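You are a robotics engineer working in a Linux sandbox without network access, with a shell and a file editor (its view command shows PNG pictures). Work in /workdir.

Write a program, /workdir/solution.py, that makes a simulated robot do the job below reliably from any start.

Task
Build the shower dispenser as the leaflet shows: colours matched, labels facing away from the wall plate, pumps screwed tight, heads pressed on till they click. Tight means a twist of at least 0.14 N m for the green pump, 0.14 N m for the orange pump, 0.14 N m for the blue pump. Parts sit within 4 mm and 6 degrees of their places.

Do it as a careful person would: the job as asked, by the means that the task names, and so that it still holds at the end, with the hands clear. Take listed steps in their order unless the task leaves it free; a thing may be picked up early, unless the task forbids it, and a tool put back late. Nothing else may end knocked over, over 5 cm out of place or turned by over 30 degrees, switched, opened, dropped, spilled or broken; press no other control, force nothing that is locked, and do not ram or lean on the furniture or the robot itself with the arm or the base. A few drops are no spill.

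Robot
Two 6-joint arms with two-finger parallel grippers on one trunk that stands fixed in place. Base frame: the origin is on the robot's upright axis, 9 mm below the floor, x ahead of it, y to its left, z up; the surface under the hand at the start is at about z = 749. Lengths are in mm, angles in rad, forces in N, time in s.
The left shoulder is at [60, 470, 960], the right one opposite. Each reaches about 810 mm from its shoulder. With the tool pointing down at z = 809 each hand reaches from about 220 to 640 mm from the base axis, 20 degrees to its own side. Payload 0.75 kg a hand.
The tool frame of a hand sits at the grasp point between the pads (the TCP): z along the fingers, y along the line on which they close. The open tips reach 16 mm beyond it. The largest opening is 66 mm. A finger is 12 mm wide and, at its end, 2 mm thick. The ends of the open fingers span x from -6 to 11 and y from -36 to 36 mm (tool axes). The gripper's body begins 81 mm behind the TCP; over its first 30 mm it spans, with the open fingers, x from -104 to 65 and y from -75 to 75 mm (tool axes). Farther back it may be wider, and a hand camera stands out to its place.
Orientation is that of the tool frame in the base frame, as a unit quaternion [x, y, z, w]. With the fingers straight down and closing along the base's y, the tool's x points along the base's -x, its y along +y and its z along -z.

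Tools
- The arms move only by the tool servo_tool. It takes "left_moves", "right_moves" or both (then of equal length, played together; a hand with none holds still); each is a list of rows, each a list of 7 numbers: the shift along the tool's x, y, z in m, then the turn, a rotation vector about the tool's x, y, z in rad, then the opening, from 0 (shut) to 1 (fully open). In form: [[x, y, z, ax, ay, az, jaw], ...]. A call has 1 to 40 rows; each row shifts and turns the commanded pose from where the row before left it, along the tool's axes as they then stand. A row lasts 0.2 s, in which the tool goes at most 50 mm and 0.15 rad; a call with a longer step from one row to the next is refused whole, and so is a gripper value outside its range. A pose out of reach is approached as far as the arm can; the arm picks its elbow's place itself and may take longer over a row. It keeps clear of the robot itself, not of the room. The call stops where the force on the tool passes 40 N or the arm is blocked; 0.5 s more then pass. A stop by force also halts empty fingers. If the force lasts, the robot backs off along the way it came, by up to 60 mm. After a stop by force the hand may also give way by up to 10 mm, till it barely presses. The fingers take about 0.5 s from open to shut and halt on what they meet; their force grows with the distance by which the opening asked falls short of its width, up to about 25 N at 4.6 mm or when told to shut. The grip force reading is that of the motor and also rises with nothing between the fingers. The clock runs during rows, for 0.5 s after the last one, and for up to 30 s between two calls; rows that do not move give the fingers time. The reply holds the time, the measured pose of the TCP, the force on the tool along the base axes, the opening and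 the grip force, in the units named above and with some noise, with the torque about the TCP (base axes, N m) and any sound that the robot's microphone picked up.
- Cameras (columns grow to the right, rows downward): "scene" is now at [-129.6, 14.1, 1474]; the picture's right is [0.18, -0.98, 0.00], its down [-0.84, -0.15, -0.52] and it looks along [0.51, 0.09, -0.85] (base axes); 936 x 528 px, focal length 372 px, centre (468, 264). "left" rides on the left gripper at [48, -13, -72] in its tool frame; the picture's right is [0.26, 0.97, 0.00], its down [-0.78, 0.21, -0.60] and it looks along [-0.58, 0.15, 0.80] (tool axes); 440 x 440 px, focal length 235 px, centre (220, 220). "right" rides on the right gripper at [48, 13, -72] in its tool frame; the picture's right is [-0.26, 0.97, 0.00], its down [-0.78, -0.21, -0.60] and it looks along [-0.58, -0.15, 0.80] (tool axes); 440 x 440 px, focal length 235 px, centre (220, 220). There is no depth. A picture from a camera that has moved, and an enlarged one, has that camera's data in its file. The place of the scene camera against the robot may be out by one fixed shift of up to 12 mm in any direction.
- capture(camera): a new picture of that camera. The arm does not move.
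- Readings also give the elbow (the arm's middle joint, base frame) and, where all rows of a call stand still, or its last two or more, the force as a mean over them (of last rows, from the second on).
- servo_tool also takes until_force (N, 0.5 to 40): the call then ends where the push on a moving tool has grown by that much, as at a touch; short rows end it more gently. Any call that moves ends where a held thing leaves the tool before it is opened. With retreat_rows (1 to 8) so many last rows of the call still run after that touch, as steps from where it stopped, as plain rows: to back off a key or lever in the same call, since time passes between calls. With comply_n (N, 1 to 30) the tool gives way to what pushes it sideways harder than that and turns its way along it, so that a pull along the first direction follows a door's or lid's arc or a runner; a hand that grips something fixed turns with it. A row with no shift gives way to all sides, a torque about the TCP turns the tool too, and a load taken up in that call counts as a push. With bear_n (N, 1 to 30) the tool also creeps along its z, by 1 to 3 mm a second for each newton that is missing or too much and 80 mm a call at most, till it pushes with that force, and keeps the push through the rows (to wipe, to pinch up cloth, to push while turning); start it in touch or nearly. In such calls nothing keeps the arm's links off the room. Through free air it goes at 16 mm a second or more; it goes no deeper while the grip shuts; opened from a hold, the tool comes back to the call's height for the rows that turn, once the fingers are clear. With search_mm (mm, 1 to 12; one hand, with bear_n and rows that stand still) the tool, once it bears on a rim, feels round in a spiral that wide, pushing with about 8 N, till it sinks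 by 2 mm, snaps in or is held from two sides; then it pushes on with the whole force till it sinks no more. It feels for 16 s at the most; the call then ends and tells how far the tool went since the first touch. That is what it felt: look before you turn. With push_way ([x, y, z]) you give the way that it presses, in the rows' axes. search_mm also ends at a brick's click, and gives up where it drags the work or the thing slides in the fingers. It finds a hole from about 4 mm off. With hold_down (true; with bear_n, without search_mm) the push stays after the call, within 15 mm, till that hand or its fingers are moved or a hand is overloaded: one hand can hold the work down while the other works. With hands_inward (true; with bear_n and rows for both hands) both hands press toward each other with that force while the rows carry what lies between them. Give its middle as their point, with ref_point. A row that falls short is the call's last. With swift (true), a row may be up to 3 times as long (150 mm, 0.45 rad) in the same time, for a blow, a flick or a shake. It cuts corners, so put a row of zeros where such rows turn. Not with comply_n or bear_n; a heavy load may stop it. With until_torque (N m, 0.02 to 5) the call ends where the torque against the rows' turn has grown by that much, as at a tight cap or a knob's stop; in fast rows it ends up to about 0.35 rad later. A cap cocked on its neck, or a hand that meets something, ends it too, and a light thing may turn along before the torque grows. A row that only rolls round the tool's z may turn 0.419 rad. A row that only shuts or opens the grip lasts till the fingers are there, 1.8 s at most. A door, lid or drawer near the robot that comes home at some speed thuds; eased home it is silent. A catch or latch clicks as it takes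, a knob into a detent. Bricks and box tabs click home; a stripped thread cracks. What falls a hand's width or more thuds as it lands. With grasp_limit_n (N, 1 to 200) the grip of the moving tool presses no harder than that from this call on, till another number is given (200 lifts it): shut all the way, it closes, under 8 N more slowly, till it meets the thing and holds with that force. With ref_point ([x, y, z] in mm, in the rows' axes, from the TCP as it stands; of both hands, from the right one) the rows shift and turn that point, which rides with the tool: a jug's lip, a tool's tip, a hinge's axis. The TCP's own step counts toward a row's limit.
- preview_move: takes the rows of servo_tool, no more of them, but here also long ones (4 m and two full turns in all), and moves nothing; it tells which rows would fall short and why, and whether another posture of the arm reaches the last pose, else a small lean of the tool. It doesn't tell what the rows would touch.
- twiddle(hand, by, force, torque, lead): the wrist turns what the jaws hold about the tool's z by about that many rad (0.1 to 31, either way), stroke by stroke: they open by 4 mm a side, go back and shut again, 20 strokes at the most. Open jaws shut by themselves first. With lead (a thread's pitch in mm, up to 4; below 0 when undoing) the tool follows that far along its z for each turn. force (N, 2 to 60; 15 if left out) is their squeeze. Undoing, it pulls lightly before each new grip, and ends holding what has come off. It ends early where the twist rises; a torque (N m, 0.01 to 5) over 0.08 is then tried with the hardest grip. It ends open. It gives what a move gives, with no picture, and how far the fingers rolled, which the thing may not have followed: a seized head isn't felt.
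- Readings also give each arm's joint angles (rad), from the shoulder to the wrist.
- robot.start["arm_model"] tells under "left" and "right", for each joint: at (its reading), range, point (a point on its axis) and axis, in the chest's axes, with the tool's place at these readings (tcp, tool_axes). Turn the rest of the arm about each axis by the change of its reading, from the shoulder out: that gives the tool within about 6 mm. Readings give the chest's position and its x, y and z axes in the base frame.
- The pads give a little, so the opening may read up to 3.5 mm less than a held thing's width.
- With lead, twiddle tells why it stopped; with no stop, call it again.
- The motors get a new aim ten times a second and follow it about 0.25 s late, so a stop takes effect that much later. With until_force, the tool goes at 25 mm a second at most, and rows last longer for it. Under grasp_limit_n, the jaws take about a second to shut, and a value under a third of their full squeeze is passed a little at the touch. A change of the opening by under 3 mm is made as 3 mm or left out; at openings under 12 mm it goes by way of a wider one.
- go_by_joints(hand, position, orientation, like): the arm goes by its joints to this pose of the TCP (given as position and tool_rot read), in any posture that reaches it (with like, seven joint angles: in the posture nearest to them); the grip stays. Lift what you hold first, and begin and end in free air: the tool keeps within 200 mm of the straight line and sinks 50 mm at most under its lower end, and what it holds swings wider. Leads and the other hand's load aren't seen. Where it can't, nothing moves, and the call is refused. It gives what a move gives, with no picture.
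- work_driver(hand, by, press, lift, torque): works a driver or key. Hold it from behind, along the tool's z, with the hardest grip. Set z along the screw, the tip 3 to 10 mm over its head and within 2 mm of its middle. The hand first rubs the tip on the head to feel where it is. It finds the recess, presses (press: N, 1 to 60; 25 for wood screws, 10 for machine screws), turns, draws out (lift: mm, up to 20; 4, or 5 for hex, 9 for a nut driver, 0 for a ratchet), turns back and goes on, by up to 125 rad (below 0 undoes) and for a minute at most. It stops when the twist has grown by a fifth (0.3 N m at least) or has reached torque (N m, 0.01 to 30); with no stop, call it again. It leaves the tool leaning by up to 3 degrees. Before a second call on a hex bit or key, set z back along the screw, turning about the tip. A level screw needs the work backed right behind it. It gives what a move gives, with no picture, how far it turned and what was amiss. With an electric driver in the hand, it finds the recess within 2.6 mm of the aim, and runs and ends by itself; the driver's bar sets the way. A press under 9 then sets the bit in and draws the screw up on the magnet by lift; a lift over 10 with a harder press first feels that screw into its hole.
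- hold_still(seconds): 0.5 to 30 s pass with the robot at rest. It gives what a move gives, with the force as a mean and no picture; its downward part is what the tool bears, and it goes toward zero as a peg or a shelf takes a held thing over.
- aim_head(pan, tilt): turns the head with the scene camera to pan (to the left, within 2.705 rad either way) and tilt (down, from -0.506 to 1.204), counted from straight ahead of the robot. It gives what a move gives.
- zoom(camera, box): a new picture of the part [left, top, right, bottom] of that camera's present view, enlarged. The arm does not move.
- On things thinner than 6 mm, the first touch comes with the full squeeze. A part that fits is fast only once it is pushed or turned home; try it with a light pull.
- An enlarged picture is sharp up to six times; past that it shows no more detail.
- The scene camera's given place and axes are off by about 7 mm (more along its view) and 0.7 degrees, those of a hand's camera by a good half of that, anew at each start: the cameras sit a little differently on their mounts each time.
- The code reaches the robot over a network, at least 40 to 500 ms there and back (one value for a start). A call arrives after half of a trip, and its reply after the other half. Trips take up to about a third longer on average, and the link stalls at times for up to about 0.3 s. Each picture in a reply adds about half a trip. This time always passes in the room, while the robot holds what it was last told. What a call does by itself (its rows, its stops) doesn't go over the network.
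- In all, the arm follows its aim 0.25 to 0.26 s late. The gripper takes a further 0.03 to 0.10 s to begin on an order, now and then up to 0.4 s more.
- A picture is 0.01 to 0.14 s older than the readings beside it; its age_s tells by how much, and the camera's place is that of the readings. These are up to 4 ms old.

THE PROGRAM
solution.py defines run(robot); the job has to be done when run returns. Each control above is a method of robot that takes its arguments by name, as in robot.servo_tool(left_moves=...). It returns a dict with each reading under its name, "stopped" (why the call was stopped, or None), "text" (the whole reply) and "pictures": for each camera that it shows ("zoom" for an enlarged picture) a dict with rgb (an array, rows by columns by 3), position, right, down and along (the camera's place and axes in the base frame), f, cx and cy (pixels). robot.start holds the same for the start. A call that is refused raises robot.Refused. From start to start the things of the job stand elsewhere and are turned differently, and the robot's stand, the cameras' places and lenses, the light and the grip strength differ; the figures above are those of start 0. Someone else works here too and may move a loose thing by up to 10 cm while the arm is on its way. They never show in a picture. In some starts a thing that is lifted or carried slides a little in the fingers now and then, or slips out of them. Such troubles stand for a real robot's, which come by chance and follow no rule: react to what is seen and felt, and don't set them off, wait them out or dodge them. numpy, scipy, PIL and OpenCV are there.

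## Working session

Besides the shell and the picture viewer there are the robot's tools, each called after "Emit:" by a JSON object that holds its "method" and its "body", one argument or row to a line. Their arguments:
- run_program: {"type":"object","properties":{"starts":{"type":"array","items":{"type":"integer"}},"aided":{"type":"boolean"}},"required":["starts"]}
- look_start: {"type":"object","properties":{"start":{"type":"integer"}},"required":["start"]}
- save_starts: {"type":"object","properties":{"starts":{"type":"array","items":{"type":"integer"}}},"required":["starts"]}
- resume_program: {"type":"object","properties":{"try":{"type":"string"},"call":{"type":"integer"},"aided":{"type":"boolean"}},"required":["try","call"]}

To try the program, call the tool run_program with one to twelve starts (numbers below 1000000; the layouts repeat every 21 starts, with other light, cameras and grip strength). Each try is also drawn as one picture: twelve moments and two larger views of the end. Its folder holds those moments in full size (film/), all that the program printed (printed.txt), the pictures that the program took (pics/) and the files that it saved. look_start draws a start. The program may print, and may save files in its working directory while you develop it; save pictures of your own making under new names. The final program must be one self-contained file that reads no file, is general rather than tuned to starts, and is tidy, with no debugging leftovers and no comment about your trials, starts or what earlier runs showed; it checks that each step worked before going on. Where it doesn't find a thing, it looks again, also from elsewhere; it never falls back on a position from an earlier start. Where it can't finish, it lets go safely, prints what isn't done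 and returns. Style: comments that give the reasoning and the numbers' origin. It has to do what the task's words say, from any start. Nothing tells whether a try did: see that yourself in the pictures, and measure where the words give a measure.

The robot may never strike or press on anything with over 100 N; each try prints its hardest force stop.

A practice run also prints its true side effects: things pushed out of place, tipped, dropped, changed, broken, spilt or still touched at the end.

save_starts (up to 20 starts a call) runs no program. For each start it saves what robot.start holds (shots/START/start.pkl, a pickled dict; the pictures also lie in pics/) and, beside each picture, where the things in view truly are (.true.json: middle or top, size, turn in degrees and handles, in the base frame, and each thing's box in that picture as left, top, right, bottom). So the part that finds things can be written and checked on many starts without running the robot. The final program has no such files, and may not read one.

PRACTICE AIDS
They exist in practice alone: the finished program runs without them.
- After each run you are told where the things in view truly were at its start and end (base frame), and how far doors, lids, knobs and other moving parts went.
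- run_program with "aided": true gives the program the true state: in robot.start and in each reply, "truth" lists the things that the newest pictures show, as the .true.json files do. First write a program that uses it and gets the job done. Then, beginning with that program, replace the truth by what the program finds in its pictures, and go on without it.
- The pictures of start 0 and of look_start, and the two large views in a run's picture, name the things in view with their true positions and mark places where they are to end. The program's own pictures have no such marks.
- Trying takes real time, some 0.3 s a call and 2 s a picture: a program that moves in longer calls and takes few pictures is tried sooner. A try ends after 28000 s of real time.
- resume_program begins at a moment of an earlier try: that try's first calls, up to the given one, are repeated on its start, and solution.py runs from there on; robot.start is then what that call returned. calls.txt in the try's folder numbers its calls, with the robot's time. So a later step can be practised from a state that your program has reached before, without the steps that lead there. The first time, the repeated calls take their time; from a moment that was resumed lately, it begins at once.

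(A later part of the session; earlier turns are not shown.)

```bash
cd /workdir && cat src/65_arm.py src/70_room.py src/75_grasps.py
```

```text
# ---------------------------------------------------------------------------------------------
# Moving an arm
# ---------------------------------------------------------------------------------------------

# A joint stops short of its aim by its friction, and sags under the arm's weight. These figures (rad,
# and rad per N m of weight_torques) were fitted to the readings of moves in free air.
FRICTION = np.array([2.0, 3.9, 3.0, 2.5, 2.8, 2.3]) / 1000
LOAD_FRICTION = np.array([0, 1.45, 1.0, 0, 0, 0]) / 1000
SAG = np.array([0, 2.75, 2.0, 10, 7, 0]) / 1000
STIFFNESS = np.array([43, 265, 227, 10, 37, 10])  # N m per rad
ROW_SHIFT, ROW_TURN, MOST_ROWS = 49.0, 0.147, 40  # just within servo_tool's limits
FAST, SLOW, CREEP = 44.0, 14.0, 6.0               # mm per row
EMPTY = 1.2                                       # the thinnest thing to be gripped, the wall plate, reads 3 mm


class Setback(Exception):
    """A step went wrong in a way that a fresh look and another try may mend."""


def spaced(side, waypoints, pace):
    """Joint angles along straight lines between waypoints, pace mm of tool travel apart, easing in and out."""
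    rows = [0.0]
    for a, b in zip(waypoints, waypoints[1:]):
        middle = (a + b) / 2
        rate = to_twist(inverse(chain(side, middle)[2]) @ chain(side, middle + (b - a) / 100)[2]) * 100
        turning = max(np.linalg.norm(rate[3:]), abs(b - a).max())
        rows.append(rows[-1] + 1e-6 + max(np.linalg.norm(rate[:3]), 320 * turning) / pace)
    count = int(rows[-1] + 2)
    steps = np.minimum(np.minimum(np.arange(count), np.arange(count)[::-1]) + 1, 3)
    marks = np.cumsum(steps) / steps.sum() * rows[-1]
    return np.array([np.interp(marks, rows, column) for column in np.array(waypoints).T]).T


class Arm:
    """Turns wanted joint readings into servo_tool rows, and keeps the arm's model up to date."""

    def __init__(self, robot, kalman, name):
        self.robot, self.name, self.side = robot, name, 1 if name == "right" else -1
        self.reply, self.jaw = robot.start, FULL_OPENING
        self.held = self.taken_at = None  # the part in the fingers, and the tool's pose when it was lifted
        self.model = ArmModel(kalman, self.side, self._angles())
        self.way, self.aim = np.zeros(6), self.q  # which way each joint last turned, and what it was told
        data = robot.capture(camera=name)["pictures"][name]
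        mount = inverse(chain(self.side, self.q)[2]) @ camera_pose(data)
        self.camera = Camera(kalman, name, data, mount, [2.5, 2.5, 3.5, 0.006, 0.006, 0.006], self.model)

    @property
    def q(self):
        return self.model.q

    @property
    def opening(self):
        return self.reply[self.name + "_opening"]

    @property
    def twist(self):
        """The torque (N m) that the hand exerts clockwise about its fingers."""
        return -chain(self.side, self.q)[2][:3, 2] @ self.reply[self.name + "_wrist_torque"]

    def _angles(self):
        """The joint readings, which are rounded to 1 mrad, sharpened by the finer reading of the position."""
        q = np.delete(self.reply[self.name + "_joint angles"], 2)
        points, axes, tool = chain(self.side, q)
        miss = self.reply[self.name + "_position"] - tool[:3, 3]
        return q + 0.7 * np.linalg.pinv(np.cross(axes, tool[:3, 3] - points).T) @ miss

    def _aim_for(self, q, push=0.0):
        """What to tell the joints so that they come to q, there pushing down with this force."""
        torques = weight_torques(self.side, q)
        points, axes, tool = chain(self.side, q)
        pushing = -push * np.cross(axes, tool[:3, 3] - points)[:, 2] / 1000
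        way = np.clip(pushing / 0.5, -1, 1) if push else self.way
        return q + way * (FRICTION + LOAD_FRICTION * abs(torques - pushing)) - SAG * torques + pushing / STIFFNESS

    def take_reply(self, reply, touching=False):
        """Takes in the readings. Rows are steps from an aim that cannot be read; in free air the readings tell it."""
        self.reply = reply
        self.model.moved_to(self._angles())
        self.camera.opening = self.opening
        if reply["stopped"]:
            self.aim = self.q
        elif not touching:
            self.aim = self._aim_for(self.q)

    def _send(self, rows, **options):
        try:
            return self.robot.servo_tool(**{self.name + "_moves": rows}, **options)
        except self.robot.Refused as refusal:
            self.take_reply(self.robot.hold_still(seconds=0.5))
            raise Setback(f"the {self.name} arm refused a move: {refusal}") from refusal

    def play(self, path, touching=False, pushes=0.0, **options):
        """Runs through these joint angles, a row each. Returns why the robot stopped, if it did."""
        rows, last = [], self.q
        for q, push in zip(path, np.broadcast_to(pushes, len(path))):
            moved = abs(q - last) > 5e-4
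            self.way, last = np.where(moved, np.sign(q - last), self.way), np.where(moved, q, last)
            aim = self._aim_for(q, push)
            step = to_twist(inverse(chain(self.side, self.aim)[2]) @ chain(self.side, aim)[2])
            count = int(max(np.linalg.norm(step[:3]) / ROW_SHIFT, np.linalg.norm(step[3:]) / ROW_TURN)) + 1
            tools = [chain(self.side, between)[2] for between in np.linspace(self.aim, aim, count + 1)]
            for a, b in zip(tools, tools[1:]):
                step = to_twist(inverse(a) @ b)
                rows.append(np.r_[step[:3] / 1000, step[3:], self.jaw / FULL_OPENING].tolist())
            self.aim = aim
        for first in range(0, len(rows), MOST_ROWS):
            reply = self._send(rows[first:first + MOST_ROWS], **options)
            if reply["stopped"]:
                break
        trace("play", self, path[-1], reply, touching)
        self.take_reply(reply, touching)
        return reply["stopped"]

    def move(self, waypoints, pace, touching=False):
        """Goes through these joint angles; any stop on the way is a setback."""
        if stopped := self.play(spaced(self.side, [self.q, *waypoints], pace), touching):
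            raise Setback(f"the {self.name} arm was stopped: {stopped}")
        if self.held and self.opening < EMPTY:
            raise Setback(f"the {self.held.name} has left the fingers")

    def line_to(self, tool):
        """Waypoints, 15 mm apart, on the straight line to a true pose of the tool."""
        start = self.model.pose
        twist = to_twist(inverse(start) @ tool)
        shares = np.linspace(0, 1, int(np.linalg.norm(twist[:3]) / 15) + 2)[1:]
        return [limited(self.model.solve(start @ from_twist(share * twist))) for share in shares]

    def nearest(self, tool, point, wrist_only=False):
        """Joint angles that bring a point of the tool, and less exactly its attitude, to a pose close by.

        A big joint that turns back lands a millimetre off, so small corrections are left to the wrist.
        """
        now, rows = self.model.locate()
        weigh = np.diag([1, 1, 0.4, 60, 60, 80]) @ adjoint(shift(*-carry(now, point)) @ now)
        effect, miss = weigh @ rows[:, self.model.slot][:, ArmModel.OFFSET], weigh @ to_twist(inverse(now) @ tool)
        options = []
        for used in itertools.product((0, not wrist_only), repeat=3):
            change = np.linalg.lstsq(effect * (*used, 1, 1, 1), miss, rcond=1e-4)[0]
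            doubt = (change * self.way < -5e-4) * (0.6, 1.2, 1.2, 0.2, 0.2, 0)
            options.append((np.linalg.norm(np.r_[effect @ change - miss, doubt]), self.q + change))
        return min(options, key=by_cost)[1]

    def stir(self, q, radius):
        """Swings the fingertips twice round a small circle with the wrist, while the arm aims at q."""
        angles = np.arange(15) * np.pi / 3
        swing = radius / HAND * np.interp(angles, angles[[0, 2, -2, -1]], (0.3, 1, 1, 0))
        path = np.tile(q, (len(angles), 1))
        path[:, 3:5] += np.c_[swing * np.cos(angles) / max(np.sin(q[4]), 0.4), swing * np.sin(angles)]
        if stopped := self.play(path, touching=True):
            raise Setback(f"the {self.name} arm was stopped: {stopped}")

    def roll(self, angle):
        """Rolls the hand on from its present aim, whatever it bears on, and gives it a moment."""
        rows = [[0] * 5 + [step, self.jaw / FULL_OPENING] for step in (angle, 0)]
        self.aim = self.aim + self.side * angle * np.eye(6)[5]
        self.take_reply(self._send(rows), touching=True)

    def set_jaw(self, opening):
        self.jaw = min(opening, FULL_OPENING)
        self.roll(0)

    def balls(self, q):
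        """Balls in the map that cover the hand, its load and the forearm at these angles."""
        points, tool = self.model.true_chain(q)
        balls = hand_balls(self.opening if self.held else max(self.opening, self.jaw))
        if self.held:
            skin = carry(self.held.local, self.held.shape.skin)
            balls = np.vstack([balls, np.c_[skin, np.zeros(len(skin))]])
        forearm = np.c_[np.linspace(points[3], points[2], 7), np.full(7, 42)]
        return np.vstack([np.c_[carry(tool, balls[:, :3]), balls[:, 3]], forearm])

# ---------------------------------------------------------------------------------------------
# Keeping clear
# ---------------------------------------------------------------------------------------------

ROOMY = 30.0  # a clearance beyond which more makes no difference


def clearance(items, centres, radii):
    """The least gap, up to ROOMY, between each set of balls (the last axis) and the (shape, pose) items."""
    flat, radii = centres.reshape(-1, 3), np.broadcast_to(radii, centres.shape[:-1]).ravel()
    gaps, low, high = np.full(len(flat), ROOMY), flat.min(0, initial=FAR), flat.max(0, initial=-FAR)
    for shape, T in items:
        middle = carry(T, shape.middle)
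        if np.linalg.norm(np.clip(middle, low, high) - middle) < shape.reach + radii.max(initial=0) + ROOMY:
            local = carry(inverse(T), flat)
            outside = abs(local - shape.middle) - (shape.corners[-1] - shape.middle)
            near = np.flatnonzero(np.maximum(np.maximum(outside[:, 0], outside[:, 1]), outside[:, 2]) - radii < gaps)
            gaps[near] = np.minimum(gaps[near], shape.distance(local[near]) - radii[near])
    return gaps.reshape(centres.shape[:-1]).min(-1)


def raised(q, angle):
    """The posture with the arm swung up about the shoulder, and the hand pointing about as before."""
    return limited(q + angle * np.array([0, -1, 0, 0, np.cos(q[3]), 0]))


class Room:
    """What the arms have to keep clear of: table, deck, leaflet, the things in the map, and each other."""

    def __init__(self, sight, arms):
        self.sight, self.arms = sight, arms
        self.reserved = []  # pairs of a part and a block that is kept free for it

    def items(self, *ignored):
        return self.sight.fixtures() + [part.item for part in self.sight.known() if not (part.in_hand or part in ignored)]

    def gaps(self, arm, path):
        """The arm's clearance at each of these joint angles."""
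        balls = np.array([arm.balls(q) for q in path])
        centres, radii = balls[..., :3], balls[..., 3]
        gaps = np.minimum(clearance(self.items(), centres, radii),
                          (centres[..., 2] - radii).min(1) - self.sight.table.pose[2, 3])
        other = next(other for other in self.arms if other is not arm)
        for *centre, radius in other.balls(other.q):
            if radius > 20:
                gaps = np.minimum(gaps, (np.linalg.norm(centres - centre, axis=2) - radii).min(1) - radius - 15)
        return gaps

    def _squeeze(self, arm, waypoints):
        """How tight a way is: 0 with 25 mm of room all along, and 1 with 5 mm.

        Close to either end no more room can be asked for than there is at that end.
        """
        gaps = self.gaps(arm, [waypoints[0], *spaced(arm.side, waypoints, 20)])
        ends, steps = np.minimum(gaps, 0.6 * gaps)[[0, -1]], 2.0 * np.arange(len(gaps))
        wanted = np.minimum(np.minimum(ends[0] + steps, ends[1] + steps[::-1]), 25)
        return ((wanted - gaps) / (0.7 * np.maximum(wanted, 0) + 2.5)).max()

    def _easiest(self, arm, ways):
        """The first of these ways that has room, or else the least tight; and how tight it is."""
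        best = np.inf, None
        for way in ways:
            best = min(best, (self._squeeze(arm, way), way), key=by_cost)
            if best[0] < 0.1:
                break
        return best

    def _out_from_under(self, arm, q):
        """A posture level with this one from which the arm is free to rise."""
        tool = arm.model.true_chain(q)[1]
        aside = (limited(arm.model.solve(shift(far * np.cos(a), far * np.sin(a)) @ tool))
                 for far, a in grid((45, 90, 140), full_circle(8)))
        return self._easiest(arm, ([q, via, raised(via, 0.45)] for via in [q, *aside]))[1][1]

    def route(self, arm, goal):
        """Waypoints to the goal: the lowest arch that keeps clear, with a step aside at its ends if need be."""
        def arches(a, b):
            return ([arm.q, a, raised(a, up), raised(b, down), b, goal]
                    for up, down in sorted(itertools.product((0, 0.12, 0.27, 0.45, 0.7), repeat=2), key=sum))

        best = self._easiest(arm, arches(arm.q, goal))
        if best[0] > 0.4:
            ends = [self._out_from_under(arm, q) for q in (arm.q, goal)]
            best = min(best, self._easiest(arm, arches(*ends)), key=by_cost)
        trace("route", best[0])
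        if best[0] > 1.2:
            raise Setback(f"the {arm.name} arm has no clear way")
        return best[1][1:]

# ---------------------------------------------------------------------------------------------
# Choosing arm and grasp, and places to set a part down where one grasp cannot do it all
# ---------------------------------------------------------------------------------------------

SPARE_OPENING = 13.0  # beyond a part's width, to take it and to let it go
LIFT = 20.0           # straight up from the table
HEAVY_REACH = 590.0   # with the hand farther out than this, the shoulder is too weak to lift the bracket
# Costs only rank the choices: setting a part down on its way, and clearing another out of the hand's way.
RELAY_COST, CLEARING_COST = 4.0, 9.0


class Grasp:
    """The tool's pose in a part's frame, the width between the fingers there, and how much it is disliked."""

    def __init__(self, tool, width, cost):
        self.tool, self.width, self.cost = tool, width, cost
        self.opening = min(width + SPARE_OPENING, FULL_OPENING)


def pinches(frame, width, depth, tilts, cost=0.0, floor=-FAR):
    """Grasps that close along a frame's y axis, tilted (in degrees) about that axis from straight down.

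    The tips reach up to depth beyond the frame's origin, but their corners stay above the floor.
    """
    grasps = []
    for tilt, flip in itertools.product(np.radians(tilts), (0, np.pi)):
        deepest = (frame[2, 3] - floor - 6 * abs(np.sin(tilt))) / max(np.cos(tilt), 0.1)
        tool = frame @ turn("y", np.pi + tilt) @ turn("z", flip) @ shift(-TIP_SIDE, 0, min(depth, deepest) - TIP_REACH)
        grasps.append(Grasp(tool, width, cost))
    return grasps


def grasps_for(kind):
    across, leaning, all_round = turn("z", np.pi / 2), np.arange(-60, 61, 10), np.arange(-160, 161, 20)
    if kind == "bottle":
        tilts = np.arange(-90, 91, 15)
        by_neck = [pinches(shift(z=133) @ turn("z", a), 24, 11, (-85, -65, -45, 45, 65, 85), 5, SHOULDER + 3)
                   for a in full_circle(16)[:8]]
        return sum(by_neck, pinches(shift(z=101), 46, 17, tilts) + pinches(shift(z=101) @ across, 52, 17, tilts, 0.5))
    if kind == "bracket":
        # It is taken by its wall plate, or by the two walls between neighbouring pockets.
        by_pockets = [pinches(shift(x, 5, 26) @ across, 21, 8, (-20, -30, -45), 2) for x in (-37.5, 37.5)]
        by_wall = [pinches(shift(x, 30.5, 54), 3, 16, np.arange(-70, 71, 10), abs(x) / 15, LIP + 3) for x in (-45, 0, 45)]
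        return sum(by_pockets + by_wall, [])
    if kind == "plate":
        return sum((pinches(shift(x, 0, 9), 54, 9, leaning, abs(x) / 12, 2) for x in (-25, 0, 25)), [])
    if kind == "collar":
        return pinches(shift(z=5), 37, 4, leaning, 0, 1.2)
    if kind == "pump":
        # It is taken across its cap, or, with no room on one side, by the cap's edge from top to bottom.
        by_sides = [pinches(shift(z=10.5), 34, depth, np.arange(-130, 131, 10), cost) for depth, cost in ((10, 0), (4, 3))]
        return sum(by_sides, pinches(shift(z=CAP_TOP / 2) @ turn("x", np.pi / 2), CAP_TOP, -9, (60, 120), 4))
    # A head is taken beside its spout, or else from the spout's tip to its back.
    by_sides = [pinches(shift(z=10) @ across @ turn("z", a), 22, 8, leaning, 2 * abs(a), 2.5) for a in (0, -0.55, 0.55)]
    return sum(by_sides, pinches(shift(0, -11.5, 14.5), 44, 7, all_round, 4))


def equivalents(part, T):
    """Poses at which the part looks just as it does at T; a lying round part's y axis stays about level."""
    if not part.round:
        return np.array([T @ turn("z", a) for a in full_circle(2 if part.kind == "plate" else 1)])
    row, spins = 0, full_circle(24)
    if abs(T[2, 2]) < 0.9:
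        row, spins = 2, spins[abs(np.sin(spins)) < 0.6]
    return np.array([T @ turn("z", np.arctan2(T[row, 1], T[row, 0]) + a) for a in spins])


def backed_off(tools, distance):
    """The tool's pose drawn back half along its fingers and half upwards."""
    moved = tools.copy()
    moved[..., :3, 3] += distance * unit(np.array([0, 0, 1]) - tools[..., :3, 2])
    return moved


def approach_balls(tools, opening):
    """Centres and radii of the balls that cover the hand at these poses and on its last way there."""
    balls = hand_balls(opening)
    centres = [carry_each(backed_off(tools, distance), balls) for distance in (0, 20, 45)]
    return np.concatenate(centres, -2), np.tile(balls[:, 3], 3)


def strain(q):
    """A cost that grows near the ends of the joints' ranges, with a rolled forearm, which sags, and with
    a stretched arm, which lands less exactly."""
    margin = np.maximum(np.minimum(q - JOINT_LOW, JOINT_HIGH - q), 0)
    return ((1.5 * np.exp(-margin / 0.12) + 6 * np.exp(-margin / 0.02)).sum(-1)
            + 0.3 * abs(q[..., 3]) + 4 * np.exp(-margin[..., 2] / 0.2))


def haul(arm, part, tools):
    """The way that a part has to be dragged towards the shoulder before it can be lifted."""
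    inward = (arm.model.shoulder[:3, 3] - tools[..., :3, 3] + 100 * tools[..., :3, 2]) * (1, 1, 0)
    excess = np.linalg.norm(inward, axis=-1, keepdims=True) - HEAVY_REACH
    return unit(inward) * np.maximum(excess, 0) * (part.kind == "bracket")


def reach_costs(arm, part, tools, travel, dragging=False):
    """Cost of holding the part with the tool at these poses and straight above them; infinite out of reach."""
    stages, way = np.array([tools] * 3), haul(arm, part, tools)
    stages[..., :3, 3] += [share * (way + (0, 0, travel + 10)) for share in (0, 0.5, 1)]
    q, drag = arm.model.solve(stages), np.linalg.norm(way, axis=-1)
    possible = within_range(q).all(0) & (abs(np.diff(q, axis=0)).max((0, -1)) < 0.25 + travel / 400 + drag / 150)
    costs = strain(q).max(0) + 2 * (1 + tools[..., 2, 2]) + np.sqrt(drag) / 2
    return np.where(possible & (dragging | (drag == 0)), costs, np.inf)


class Place:
    """A pose for a part on some base, the height from which it goes straight down there, a dislike,
    and the place to which it is then slid, if any."""

    def __init__(self, base, local, travel=LIFT, cost=0.0, then=None):
        self.base, self.local, self.travel, self.cost, self.then = base, local, travel, cost, then

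    @property
    def pose(self):
        return self.base.pose @ self.local


class Planner:
    """The cheapest way of one part to its goal, as a chain of grasps with stops on the table between them.

    A part that is only to be put aside makes at least one stop, and what is now at its goal does not count.
    """

    def __init__(self, room, part, goal, grasps, aside=False):
        self.room, self.part, self.goal, self.grasps, self.aside = room, part, goal, grasps, aside
        self.tools = np.array([grasp.tool for grasp in grasps])
        self.dislike = np.array([grasp.cost for grasp in grasps])
        self.openings = np.array([grasp.opening for grasp in grasps])
        self.items, self.table = room.items(part), room.sight.table
        self.spot_items = self.items + [block for owner, block in room.reserved if owner is not part]

    def _off_table(self, tools):
        """Which of these poses (any x grasps) keep the hand out of the table."""
        balls = np.array([hand_balls(opening) for opening in self.openings])
        heights = np.einsum("...gj,gnj->...gn", tools[..., 2, :3], balls[..., :3]) + tools[..., 2, 3:]
        return (heights - balls[..., 3]).min(-1) > self.table.pose[2, 3] - 1.5

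    def costs(self, place, items):
        """Cost for each arm, equivalent pose and grasp of having the hand at this place, among these items."""
        tools = equivalents(self.part, place.pose)[:, None] @ self.tools
        costs = np.array([reach_costs(arm, self.part, tools, place.travel, place.base is self.part)
                          for arm in self.room.arms])
        costs[:, ~self._off_table(tools)] = np.inf
        for opening in np.unique(self.openings):
            chosen = np.isfinite(costs).any(0) & (self.openings == opening)
            gap = clearance(items, *approach_balls(tools[chosen], opening))
            costs[:, chosen] += np.interp(gap, (-2.5, 0, 3, 10), (15, 3, 1, 0), left=np.inf)
        return np.maximum(costs, self.costs(place.then, items)) if place.then else costs

    def least_cost(self, place, items):
        return (self.costs(place, items) + self.dislike).min()

    def spots(self, rest):
        """Free places on the table for the part lying in this way; those with more room are liked better."""
        part = self.part
        headings = full_circle({"collar": 1, "bracket": 24}.get(part.kind, 12))
        poses = level_poses(np.arange(270, 600, 40), np.arange(-440, 441, 55), headings) @ rest
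        skin = carry_each(self.table.pose @ poses, part.shape.skin[::max(1, len(part.shape.skin) // 60)])
        gaps = np.minimum(clearance(self.spot_items, skin, 15) + 15, self.room.sight.inside_rim(skin).min(1) - 40)
        return [Place(self.table, T, cost=4 * np.exp(-(gap - 15) / 10)) for T, gap in zip(poses, gaps) if gap > 15]

    def _rough_costs(self, spots):
        """Costs (spots x arms x grasps) by reach alone, for spots that differ only in position and heading."""
        tools = np.array([equivalents(self.part, spot.pose) for spot in spots])[:, :, None]
        spin, grasp = np.nonzero(self._off_table(tools[0] @ self.tools))
        costs = np.full((len(spots), 2, tools.shape[1], len(self.grasps)), np.inf)
        for first, (number, arm) in itertools.product(range(0, len(spots), 200), enumerate(self.room.arms)):
            some = slice(first, first + 200)
            costs[some, number, spin, grasp] = reach_costs(arm, self.part, tools[some, spin, 0] @ self.tools[grasp], LIFT)
        return costs.min(2)

    def cheapest(self, first_costs):
        """Given the costs (arms x grasps) of getting hold of the part: the arm's number, the grasp's
        number, and the place to take it next."""
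        goal_costs = self.costs(self.goal, [] if self.aside else self.items).min(1)
        places, total = [self.goal], (first_costs + self.dislike + goal_costs)[None]
        if self.aside or not total.min() < first_costs.min() + goal_costs.min() + RELAY_COST:
            spots, costs = [], []
            for rest in self.part.rests:
                if more := self.spots(rest):
                    spots, costs = spots + more, [*costs, *self._rough_costs(more)]
                    places = [self.goal, *spots]
                    total = self._with_stops(first_costs, goal_costs, spots, np.array(costs))
                    if np.isfinite(total.min()):
                        break
        if not np.isfinite(total.min()):
            raise Setback(f"no grasp takes the {self.part.name} to its place")
        place, arm, grasp = np.unravel_index(total.argmin(), total.shape)
        return arm, grasp, places[place]

    def _with_stops(self, first_costs, goal_costs, spots, costs):
        """The whole cost by way of the goal and each spot, with up to three stops. The slow test for things
        in the way is made only for the spots on the best chain, until that chain no longer changes."""
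        fees, tested = np.array([spot.cost + RELAY_COST for spot in spots]), set()
        while True:
            levels = [np.concatenate([goal_costs[None], np.full(costs.shape, np.inf)])]
            for _ in range(3):
                from_spot = fees + (costs + self.dislike + levels[0].min(0)).min((1, 2))
                levels.insert(0, np.concatenate([goal_costs[None], costs + from_spot[:, None, None]]))
            if self.aside:
                levels[0][0] = np.inf
            holding, chain_of_spots = first_costs, set()
            for onward in levels:
                spot = (holding + self.dislike + onward).min((1, 2)).argmin() - 1
                if spot < 0:
                    break
                holding = costs[spot]
                chain_of_spots.add(spot)
            if chain_of_spots <= tested:
                return first_costs + self.dislike + levels[0]
            for spot in chain_of_spots - tested:
                costs[spot] = self.costs(spots[spot], self.spot_items).min(1)
            tested |= chain_of_spots
```

```bash
cd /workdir && cat dev/g.sh; cat dev/hook.py; ls runs | tail -12; grep -n "SCREW\|TWIST\|Trying" runs/045_start2/printed.txt | tail -50
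```

```text
#!/bin/bash
# g.sh run [pattern]
r=$(ls -d /workdir/runs/*$1* | tail -1); grep -E "${2:-FEED|DOWN|RESULT|LOST|STAGE|gripped|bring|Setback|Error|  <}" $r/trace.txt | cut -c1-${W:-200}

# ---- dev hooks ----
import pickle, time, traceback, os
np.set_printoptions(precision=1, suppress=True, linewidth=200)
_D = dict(calls=0, pics=0, log=[], fits=[], truth={}, t=0, fl=[])
_COL = {'shampoo':1,'conditioner':2,'body':3,'green':1,'orange':2,'blue':3,'dispenser':METAL,'neck':METAL}
_F = None
def say(*a):
    global _F
    if _F is None: _F = open('trace.txt', 'w', buffering=1)
    print('%3d %5.0f' % (_D['calls'], _D['t']), *a, file=_F)
def _deg(v): return np.r_[v[:3], np.degrees(v[3:])]
def _nm(p): return (p.name[0] if p.material <= 3 else '') + p.kind[:2]
class _Logged:
    def __init__(s, robot): s._r = robot; s.start = robot.start; s.Refused = robot.Refused
    def __getstate__(s): return {'x': 1}
    def __setstate__(s, d): pass
    def __getattr__(s, n):
        if n.startswith('_'): raise AttributeError(n)
        def f(**k):
            _D['calls'] += 1
            r = getattr(s._r, n)(**k); _D['t'] = r.get('t', _D['t'])
            for t in r.get('truth', []) or []:
                w = t['name'].split()
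                if w[-1] != 'leaflet': _D['truth'][w[-1], _COL[w[0]]] = dict(t, call=_D['calls'])
            _D['log'].append((n, k, {a: b for a, b in r.items() if a != 'pictures'}))
            extra = [l for l in r['text'].split('\n') if not l.startswith(('t:', 'left_', 'right_', 'chest', 'head pan', 'left joints', 'right joints'))]
            if n not in ('capture', 'zoom') and (extra or r['stopped']): say('   <', n, r['stopped'], extra)
            return r
        return f
def trace(kind, *a):
    if kind == 'raw':
        pic, bal, f, c, fg = a; pic.id = '%03d' % _D['calls']; os.makedirs('bal', exist_ok=True)
        cv2.imwrite('bal/%s.png' % pic.id, np.clip(bal * 120 + .5, 0, 255).astype(np.uint8), [cv2.IMWRITE_PNG_COMPRESSION, 1]); pic.args = (f, c, fg)
    elif kind in ('follow', 'found'):
        cam, pic, part, fit = a
        if fit.seen > 0:
            names = {id(p.shape): k for k, p in _D['H'].parts.items()}
            _D['fits'].append(dict(kind=kind, pic=pic.id, args=pic.args, cam=cam.name, part=(part.kind, part.material), guess=fit.guess, cov=fit.covariance, pose=fit.pose, held=part.holder is not None,
                quality=fit.quality, seen=fit.seen, surprise=fit.surprise, campose=cam.pose, q=cam.holder.q if cam.holder else None, others=[(names.get(id(s)), T) for s, T in fit.others]))
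            if fit.seen > 40: _D['fl'].append('%s%s:%.2f' % ('+' if kind == 'found' else '', _nm(part), fit.quality) + ('!%.0f' % fit.surprise if fit.surprise > 12 else ''))
    elif kind == 'look':
        H, arm, v = a
        say('  look', arm.name[0] if arm else 's', ' '.join(_D['fl']), *(['LOST', [_nm(p) for p in v if v[p] is False]] if False in v.values() else []), *(['in hand', _deg(to_twist(inverse(_D['G']) @ inverse(arm.held.local)))] if arm and arm.held else [])); _D['fl'].clear()
    elif kind == 'play':
        arm, q, r, touching = a; qr = np.delete(r[arm.name + '_joint angles'], 2); A = chain(arm.side, q)[2]; B = chain(arm.side, qr)[2]
        _D['log'][-1][2].update(want=q, aim=arm.aim.copy(), way=arm.way.copy(), touching=touching)
        say('    mv', arm.name[0], 'T' if touching else ' ', B[:3, 3].round(0), 'miss', B[:3, 3] - A[:3, 3], ((qr - q) * 1e3).round().astype(int), 'F', np.round(r[arm.name + '_ft_force']).astype(int), 'op', r[arm.name + '_opening'])
    elif kind == 'plan':
        H, part, arm, g, c = a; tool = part.pose @ g.tool
        say(' plan', part.name, arm.name, 'w', g.width, 'at', tool[:3, 3], 'tilt %.0f' % np.degrees(np.pi - lean(tool)), 'q', arm.model.solve(tool), 'cost %.1f' % c)
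    elif kind == 'gripped':
        H, part, arm, g = a; _D['G'] = g.tool; say(' gripped', part.name, arm.opening, 'of', g.width, 'force', arm.reply[arm.name + '_gripper_force'])
    elif kind == 'bring':
        H, part, arm, place, goal = a; say(' bring', part.name, 'GOAL' if goal else 'relay', place.pose[:3, 3], '%.0f' % np.degrees(heading(place.pose)))
    elif kind == 'stage':
        H, name = a; say('STAGE', name, 'cpu %.0f' % time.process_time()); 
        try: pickle.dump(_dump(H), open('state_%03d.pkl' % _D['calls'], 'wb'))
        except Exception as e: say('no state', e)
    elif kind == 'say': say(' ', *a)
    elif kind == 'route':
        if a[0] > 0.4: say('  TIGHT route %.2f' % a[0])
    elif kind == 'setback':
        say('SETBACK', a[1], [f.name for f in traceback.extract_tb(a[1].__traceback__)][1:]); trace('stage', a[0], 'setback')
def _dump(o, memo=None):
    import io
    class P(pickle.Pickler):
        def persistent_id(s, x):
            if isinstance(x, _Logged): return 'robot'
            if isinstance(x, type) and globals().get(x.__name__) is x and x.__name__ != 'Rotation': return x.__name__
            for n in ('DECK', 'LEAFLET'):
                if x is globals()[n]: return n
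    b = io.BytesIO(); P(b).dump(o); return b.getvalue()
def _load(path, robot):
    import io
    class U(pickle.Unpickler):
        def persistent_load(s, n): return robot if n == 'robot' else globals()[n]
    return U(io.BytesIO(pickle.load(open(path, 'rb')))).load()
_init = Scout.__init__
def _init2(s, robot): _D['H'] = s; _init(s, robot)
Scout.__init__ = _init2
_run = run
def run(robot):
    robot = _Logged(robot)
    try: (globals().get('experiment') or _run)(robot)
    except Exception: say(traceback.format_exc()); print(traceback.format_exc()[-700:])
    finally: pickle.dump(dict(log=_D['log'], fits=_D['fits']), open('log.pkl', 'wb'))

def resume(robot, path):
    H = _load('/workdir/runs/' + path, robot); _D['H'] = H; _D['calls'] = int(path[-7:-4]); _D['G'] = np.eye(4)
    for p, q in zip(H.parts.values(), make_parts(Filter()).values()): p.shape = q.shape
    if not hasattr(H.sight, 'leaflet'):
        run = '/workdir/runs/' + path.split('/')[0]; f = pickle.load(open(run + '/log.pkl', 'rb'))['fits'][0]
        H.sight.find_leaflet(Picture(cv2.imread(f"{run}/bal/{f['pic']}.png").astype(np.float32) / 120, *f['args']))
    return H
Place.then = None
038_start8
039_start8
040_start8
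041_start8
042_start15
042_start8
043_start15
044_start15
045_start12
045_start14
045_start17
045_start2
1:Trying to stand the bracket within reach: the orange collar has moved
2:Trying to press the green head on: the left arm was stopped: stopped in row 12 (left hand): the force on the tool passed its limit at 42 N (the readings are from after the stop); the commanded pose is now the measured one
3:Trying to press the green head on: the left arm was stopped: stopped in row 6 (left hand): the force on the tool passed its limit at 40 N (the readings are from after the stop); the commanded pose is now the measured one
4:Trying to press the green head on: the green head is not where it was
5:Trying to press the green head on: the left arm was stopped: stopped in row 3 (left hand): the force on the tool passed its limit at 41 N (the readings are from after the stop); the commanded pose is now the measured one
6:Trying to press the green head on: the green head is not where it was
7:Trying to press the green head on: no grasp takes the green head to its place
8:Trying to press the green head on: no grasp takes the green head to its place
```

```bash
cd /workdir && cat src/30_vision.py | sed -n 1,295p
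```

```text
# ---------------------------------------------------------------------------------------------
# Fitting a shape to a picture. Poses here are in the camera's frame: x right, y down, z along.
# ---------------------------------------------------------------------------------------------

BRIGHT, GREY = 0, 4  # picture signals besides the three colours, which keep their own numbers
# How much bluer than the beige table each colourless material looks (log of blue over yellow).
# Shadows and glints hardly change this, which makes it the best sign of metal and white parts.
GREYNESS = np.array([0, 0, 0, 0, 0.07, 0.14, 0.03, 0])
EDGE_SLOPE = np.array([0.04, 0.035, 0.05, 0.05, 0.009])  # change per pixel that counts as half an edge
DICE = np.random.default_rng(0)


def meets_balls(rays, balls):
    along = np.maximum(rays @ balls[:, :3].T, 0)
    return ((balls[:, :3] ** 2).sum(1) - along ** 2 < balls[:, 3] ** 2).any(-1)


class Picture:
    """A picture in units of the table's colour, which takes out exposure and colour cast.

    fingers are balls, in the camera's frame, round what shows of the hand that carries the camera.
    """

    def __init__(self, balanced, focal, centre, fingers=None):
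        self.focal, self.centre = focal, np.array(centre) - 0.5
        trace("raw", self, balanced, focal, centre, fingers)
        self.size = np.array(balanced.shape[1::-1])
        r, g, b = cv2.split(cv2.GaussianBlur(balanced, (0, 0), 0.8) + np.float32(0.04))
        level = (r + g + b) / 3
        grey = np.clip(cv2.GaussianBlur(np.log(2 * b / (r + g)), (0, 0), 0.6), -0.1, 0.3)
        # Each colour's signal is about zero on that plastic, lit or shaded, and lower on everything else.
        self.signals = [np.log(level), 0.66 * g - (r + b) / 2, 0.42 * r - (g + b) / 2, 0.48 * b - (r + g) / 2, grey]
        self.label = np.full(level.shape, TABLE, np.uint8)
        self.label[grey > 0.04] = WHITE
        self.label[grey > 0.10] = METAL
        robot = (level < 0.33) | (grey > 0.05) if fingers is None else self._cover(fingers)
        self.label[robot & (level < 0.58)] = BLACK
        self.label[(g > 1.15 * r + 0.03) & (g > 1.04 * b + 0.01)] = GREEN
        self.label[(r > 1.2 * g + 0.04) & (g > 1.05 * b)] = ORANGE
        self.label[(b > 1.45 * r + 0.05) & (b > 1.2 * g + 0.02)] = BLUE
        self._responses = {}

    def _cover(self, balls):
        coarse = self.size // 4
        met = meets_balls(self.rays(grid(np.arange(coarse[1]), np.arange(coarse[0]))[:, ::-1] * 4 + 1.5), balls)
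        return cv2.resize(met.reshape(coarse[::-1]).astype(np.uint8), self.size.tolist()) > 0

    def pixels(self, points):
        return points[..., :2] / np.maximum(points[..., 2:], 1) * self.focal + self.centre

    def rays(self, pixels):
        return unit(np.c_[(pixels - self.centre) / self.focal, np.ones(len(pixels))])

    def label_at(self, pixels):
        """What each pixel shows; beyond the picture's rim it counts as hidden, like the robot's black."""
        whole = np.rint(pixels).astype(int)
        inside = np.clip(whole, 0, self.size - 1)
        return np.where((whole == inside).all(-1), self.label[inside[..., 1], inside[..., 0]], BLACK)

    def response(self, signal, octant):
        """How clearly (0 to 255) a signal steps up in one of eight directions, at every pixel."""
        if signal not in self._responses:
            gx, gy = (cv2.Sobel(self.signals[signal], cv2.CV_32F, k, 1 - k, scale=1 / 8) for k in (1, 0))
            scale = 255 / (gx * gx + gy * gy + np.float32(EDGE_SLOPE[signal] ** 2))
            near = np.ones((5, 5), np.uint8)
            if signal in COLOURS:
                own = (self.label == signal).astype(np.uint8)
                scale *= cv2.morphologyEx(own, cv2.MORPH_GRADIENT, near)
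            else:
                scale *= cv2.erode((self.label != BLACK).astype(np.uint8), near)
            along = [gx * float(np.cos(a)) + gy * float(np.sin(a)) for a in full_circle(8)]
            self._responses[signal] = [
                (np.maximum(along[k] ** 2 - along[k - 2] ** 2 / 2, 0) * scale
                 * ((along[k] > 0) | (signal == BRIGHT))).astype(np.uint8) for k in range(8)]
        return self._responses[signal][octant]


def cast_scene(items, rays):
    """Distance, material, face and item number that each ray meets among (shape, pose) items."""
    depth = np.full(len(rays), FAR)
    material, face, owner = np.full(len(rays), TABLE), np.full(len(rays), -1), np.full(len(rays), -1)
    for number, (shape, T) in enumerate(items):
        middle = carry(T, shape.middle)
        near = np.flatnonzero(middle @ middle - (rays @ middle) ** 2 < shape.reach ** 2)
        if len(near):
            d, m, f = shape.cast(inverse(T)[:3, 3], rays[near] @ T[:3, :3])
            first = d < depth[near]
            hit = near[first]
            depth[hit], material[hit], face[hit], owner[hit] = d[first], m[first], f[first], number
    return depth, material, face, owner


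def grazed(T, rays, face):
    """Which rays meet a box's flat face nearly edge on, where it mirrors its surroundings and loses its colour."""
    return (face < 3) & (abs((rays * T.T[face % 3, :3]).sum(-1)) < 0.2)


class Outline:
    """The edge samples of a shape that should show, with the step in the picture that each expects."""

    def __init__(self, picture, shape, T, others=()):
        self.picture = picture
        points, tangents = carry(T, shape.points), shape.tangents @ T[:3, :3].T
        graze = np.clip(1 - (shape.radii / np.linalg.norm(points, axis=1)) ** 2, 0.01, 1)[:, None]
        points = points * graze + unit(np.cross(tangents, points)) * shape.radii[:, None] * np.sqrt(graze)
        pixels = picture.pixels(points)
        framed = (points[:, 2] > 20) & ((pixels > 3) & (pixels < picture.size - 4)).all(1)
        points, tangents, radii = points[framed], tangents[framed], shape.radii[framed]
        normals = unit(np.cross(tangents, points))

        # Rays to a sample and just to either side of it tell whether it is in view and parts two surfaces.
        # Two more, farther aside, tell whether the colours there are wide enough to be made out.
        pixel = points[:, 2:] / picture.focal
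        gap = np.maximum(0.6, 0.8 * pixel)
        rays = unit(np.vstack([points + aside * normals for aside in (-gap, gap, 0, -2.6 * pixel, 2.6 * pixel)]))
        depth, material, face, owner = (a.reshape(5, -1) for a in cast_scene([(shape, T), *others], rays))
        colours = np.where(material <= BLUE, material, TABLE)
        slack = 6 * gap[:, 0] + abs(radii) / 2
        in_front, own = depth < np.linalg.norm(points, axis=1) - slack, owner[:2] == 0
        in_view = own.any(0) & ~in_front[2] & (own | ~in_front[:2]).all(0)
        in_view &= (material != BLACK).all(0) | colours.any(0) | (pixel[:, 0] < 0.6)
        in_view &= (colours[:2] == colours[3:]).all(0) | (pixel[:, 0] < 0.25)
        fold = (abs(depth[0] - depth[1]) > slack) | (owner[0] != owner[1]) | ((face[0] != face[1]) & (radii == 0))
        # The folds of sheet metal lie too close together to be told apart at less than a pixel a mm.
        keep = in_view & ((material[0] != material[1]) | (fold & ((material[0] <= WHITE) | (gap[:, 0] < 0.8))))

        points, material, own = points[keep], material[:2, keep], own[:, keep]
        self.pixels, self.normals = picture.pixels(points), unit(normals[keep, :2])
        self.scale = picture.focal / points[:, 2]  # pixels per mm
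        self.outward, self.colours = 1.0 * own[0] - own[1], colours[:2, keep]
        a, b = material
        cases = [(a == b) | (material >= WHITE).all(0), self.colours[1] > 0, self.colours[0] > 0]
        self.signal = np.select(cases, [BRIGHT, b, a], GREY)
        self.sign = np.select(cases, [1, 1, -1], np.sign(GREYNESS[b] - GREYNESS[a]))
        mirroring, white = own & grazed(T, unit(points), face[:2, keep]), own & (material == WHITE)
        self.any_colour = mirroring | (white & own.all(0))  # white takes on the colour next to it
        doubtful = [(a == b) | (material >= METAL).all(0) | mirroring.any(0), (material == METAL_SIDE).any(0),
                    ~self.colours.any(0)]
        length = np.linalg.norm(np.cross(tangents[keep], unit(points)), axis=1)  # less than 1 if foreshortened
        self.trust = np.select(doubtful, [0.3, 0.4, 0.7], 1) * np.minimum(1.3 * length, 1)
        # How far each sample moves in the picture (u and v) with a twist of the shape.
        rows = np.concatenate([np.tile(np.eye(2), (len(points), 1, 1)), -(points[:, :2] / points[:, 2:])[..., None]], 2)
        rows = rows @ T[:3, :3] * self.scale[:, None, None]
        self.motion = np.concatenate([rows, np.cross(carry(inverse(T), points)[:, None], rows)], 2)

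    def __len__(self):
        return len(self.pixels)

    def steps(self, reach):
        """Offsets along each sample's normal at which a fitting step lies, and how well it fits (0 to 1)."""
        offsets = np.arange(-reach - 3, reach + 4)
        line = self.pixels[:, None] + offsets[:, None] * self.normals[:, None]
        profile = np.zeros(line.shape[:2])
        for signal, aside in itertools.product(np.unique(self.signal), (-1.5, 0, 1.5)):
            own = self.signal == signal
            at = (line[own] + aside * (self.normals[own, None, ::-1] * (1, -1))).astype(np.float32)
            profile[own] += cv2.remap(self.picture.signals[signal], at, None, cv2.INTER_LINEAR) / 3
        slope = (profile[:, 3:-1] - profile[:, 1:-3]) / 2 * self.sign[:, None]
        slope = np.where((self.signal == BRIGHT)[:, None], abs(slope), slope)
        before, here, after = slope[:, :-2], slope[:, 1:-1], slope[:, 2:]
        peak = (here >= before) & (here > after) & (here > 0)
        fine = np.where(peak, (after - before) / (2 * np.maximum(2 * here - before - after, 1e-9)), 0)
        label = self.picture.label_at(line)
        label = np.where((label == WHITE) | (label == METAL), TABLE, label)
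        sides = (([label[:, :-6], label[:, 6:]] == self.colours[..., None]) | self.any_colour[..., None]).all(0)
        # A step in colour is the smaller the deeper the shade.
        shade = np.exp(self.picture.signals[BRIGHT][tuple(self.pixels.astype(int).T[::-1])])
        half = EDGE_SLOPE[self.signal] * np.where(np.isin(self.signal, list(COLOURS)), np.clip(shade, 0.3, 1), 1)
        return offsets[3:-3] + fine, peak * sides * here ** 2 / (here ** 2 + half[:, None] ** 2)

    def uncovered(self):
        """Which samples have no black of the robot beside them."""
        beside = self.pixels + np.array([-3, 3])[:, None, None] * self.normals
        return (self.picture.label_at(beside) != BLACK).all(0)


class EdgeField:
    """Edge responses in a window of a picture, widened by a tolerance, for scoring many guesses at once."""

    def __init__(self, picture, low, high, tolerance):
        self.picture, self.tolerance, self.maps = picture, max(1, int(round(tolerance))), {}
        self.low = np.clip(low, 0, picture.size - 3).astype(int)
        self.high = np.clip(high, self.low + 3, picture.size).astype(int)

    def _map(self, signal, octant):
        if (signal, octant) not in self.maps:
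            window = self.picture.response(signal, octant)[self.low[1]:self.high[1], self.low[0]:self.high[0]]
            width = 2 * self.tolerance + 1
            wide = cv2.blur(cv2.dilate(window, np.ones((width, width), np.uint8)), (width, width))
            self.maps[signal, octant] = np.pad(wide, 1)
        return self.maps[signal, octant]

    def score(self, outline, displacements):
        """Summed response for each guess; displacements is guesses x (samples or 1) x 2, in pixels."""
        way = outline.normals * outline.sign[:, None]
        keys = outline.signal * 8 + np.rint(np.arctan2(way[:, 1], way[:, 0]) * 4 / np.pi).astype(int) % 8
        at = np.clip((displacements + (outline.pixels - self.low + 1.5)).astype(np.int32), 0, self.high - self.low + 1)
        total = np.zeros(len(at))
        for key in np.unique(keys):
            own = keys == key
            total += self._map(*divmod(key, 8))[at[:, own, 1], at[:, own, 0]] @ outline.trust[own]
        return total / 255


class Fit:
    """The pose near a guess, within its covariance, at which a shape's outline meets the picture's edges.

    quality (0 to 1) is the share of the outline that was met, less any wrong colour inside it, and
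    seen is the length of outline that could be judged. info and pull are the evidence in information
    form, for the twist from the guess.
    """

    def __init__(self, picture, shape, guess, covariance, others):
        self.picture, self.shape, self.guess, self.others = picture, shape, guess, others
        self.covariance = covariance + np.diag([1e-3] * 3 + [1e-7] * 3)
        self.twist, self.quality, self.seen = np.zeros(6), 0.0, 0.0
        if self._search() and self._refine():
            self.quality *= self._colour_agreement() ** 2

    @property
    def pose(self):
        return self.guess @ from_twist(self.twist)

    @property
    def surprise(self):
        """The squared distance from the guess, in standard deviations."""
        return self.twist @ np.linalg.solve(self.covariance, self.twist)

    def evidence(self, covariance):
        """Twice the log likelihood of what was seen, had the guess had this covariance."""
        gain = np.eye(6) + covariance @ self.info
        return self.pull @ np.linalg.solve(gain, covariance @ self.pull) - np.linalg.slogdet(gain)[1]

    def _outline(self):
        outline = Outline(self.picture, self.shape, self.pose, self.others)
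        return outline if len(outline) >= 10 else None

    def _search(self):
        """Draws guesses from an ever narrower cloud until the edges are within a pixel or two."""
        root, inverse_covariance = np.linalg.cholesky(self.covariance) * 1.3, np.linalg.inv(self.covariance)
        while outline := self._outline():
            blur = np.sqrt(((outline.motion @ root) ** 2).sum(2).mean())
            if blur < max(1.5, 0.4 * outline.scale.mean()):
                return True
            changes = np.vstack([np.zeros(6), DICE.normal(size=(700, 6)) @ root.T])
            field = EdgeField(self.picture, outline.pixels.min(0) - 4 * blur, outline.pixels.max(0) + 4 * blur,
                              min(0.35 * blur, 5 * outline.scale.mean()))
            score = field.score(outline, np.tensordot(changes, outline.motion, (1, 2))) / outline.trust.sum()
            twists = self.twist + changes
            self.twist = twists[np.argmax(score - 0.002 * (twists @ inverse_covariance * twists).sum(1))]
            root = root * 0.45
        return False

    def _refine(self):
        """Least squares on the nearest fitting steps, with a narrowing tolerance against false ones."""
        prior = np.linalg.inv(self.covariance)
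        for widths in ((5, 4, 3), (2.5, 2, 1.5), (1.3, 1.2, 1.2)):
            outline = self._outline()
            if not outline:
                return False
            noise = np.hypot(0.45, 0.15 * outline.scale)  # half a pixel, and the models' own 0.15 mm
            offsets, strength = outline.steps(int(2 * widths[0] * noise.mean()) + 1)
            rows = (outline.normals[..., None] * outline.motion).sum(1) / noise[:, None]
            offsets, change = offsets / noise[:, None], np.zeros(6)
            swell = outline.outward[:, None] * (np.isin(outline.signal, list(COLOURS))[:, None] == (True, False))
            for width in widths:
                match = strength * np.exp(-((offsets - (rows @ change)[:, None]) / width) ** 2 / 2)
                target = (match * offsets).sum(1) / (match.sum(1) + 1e-9)
                weight = outline.trust * match.sum(1) / (match.sum(1) + 0.1)
                # Neighbouring samples err together, so a whole outline counts as 25 measurements at most. Blur
                # may swell or shrink its coloured and its grey stretches by half the noise, whatever the pose.
                share = weight / (1 + weight.sum() / 25)
                weighted, swelling = rows.T * share, swell.T * share
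                weighted -= weighted @ swell @ np.linalg.solve(swelling @ swell + 4 * np.eye(2), swelling)
                self.info = weighted @ rows
                self.pull = weighted @ target + self.info @ self.twist
                change = np.linalg.solve(self.info + prior, self.pull) - self.twist
            self.twist = self.twist + change
        judged = outline.uncovered() | (weight > 0.5 * outline.trust)
        self.seen = outline.trust[judged].sum() * min(self.shape.spacing, 4)
        self.quality = weight[judged].sum() / (outline.trust[judged].sum() + 1)
        return True

    def _colour_agreement(self):
        """Share of the shape's area that shows the colour it should; this tells which way a label faces."""
        corners = np.clip(self.picture.pixels(carry(self.pose, self.shape.corners)), 0, self.picture.size - 1)
        pixels = grid(*np.linspace(corners.min(0), corners.max(0), 28).T)
        rays = self.picture.rays(pixels)
        _, material, face, owner = cast_scene([(self.shape, self.pose), *self.others], rays)
        label = self.picture.label_at(pixels + grid((-1, 1), (-1, 1))[:, None])
        judged = (owner == 0) & (label != BLACK).all(0) & (material != METAL_SIDE) & ~grazed(self.pose, rays, face)
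        agree = np.where(material <= BLUE, label == material, ~np.isin(label, list(COLOURS))).any(0)
        return (agree[judged].sum() + 2) / (judged.sum() + 3)
```

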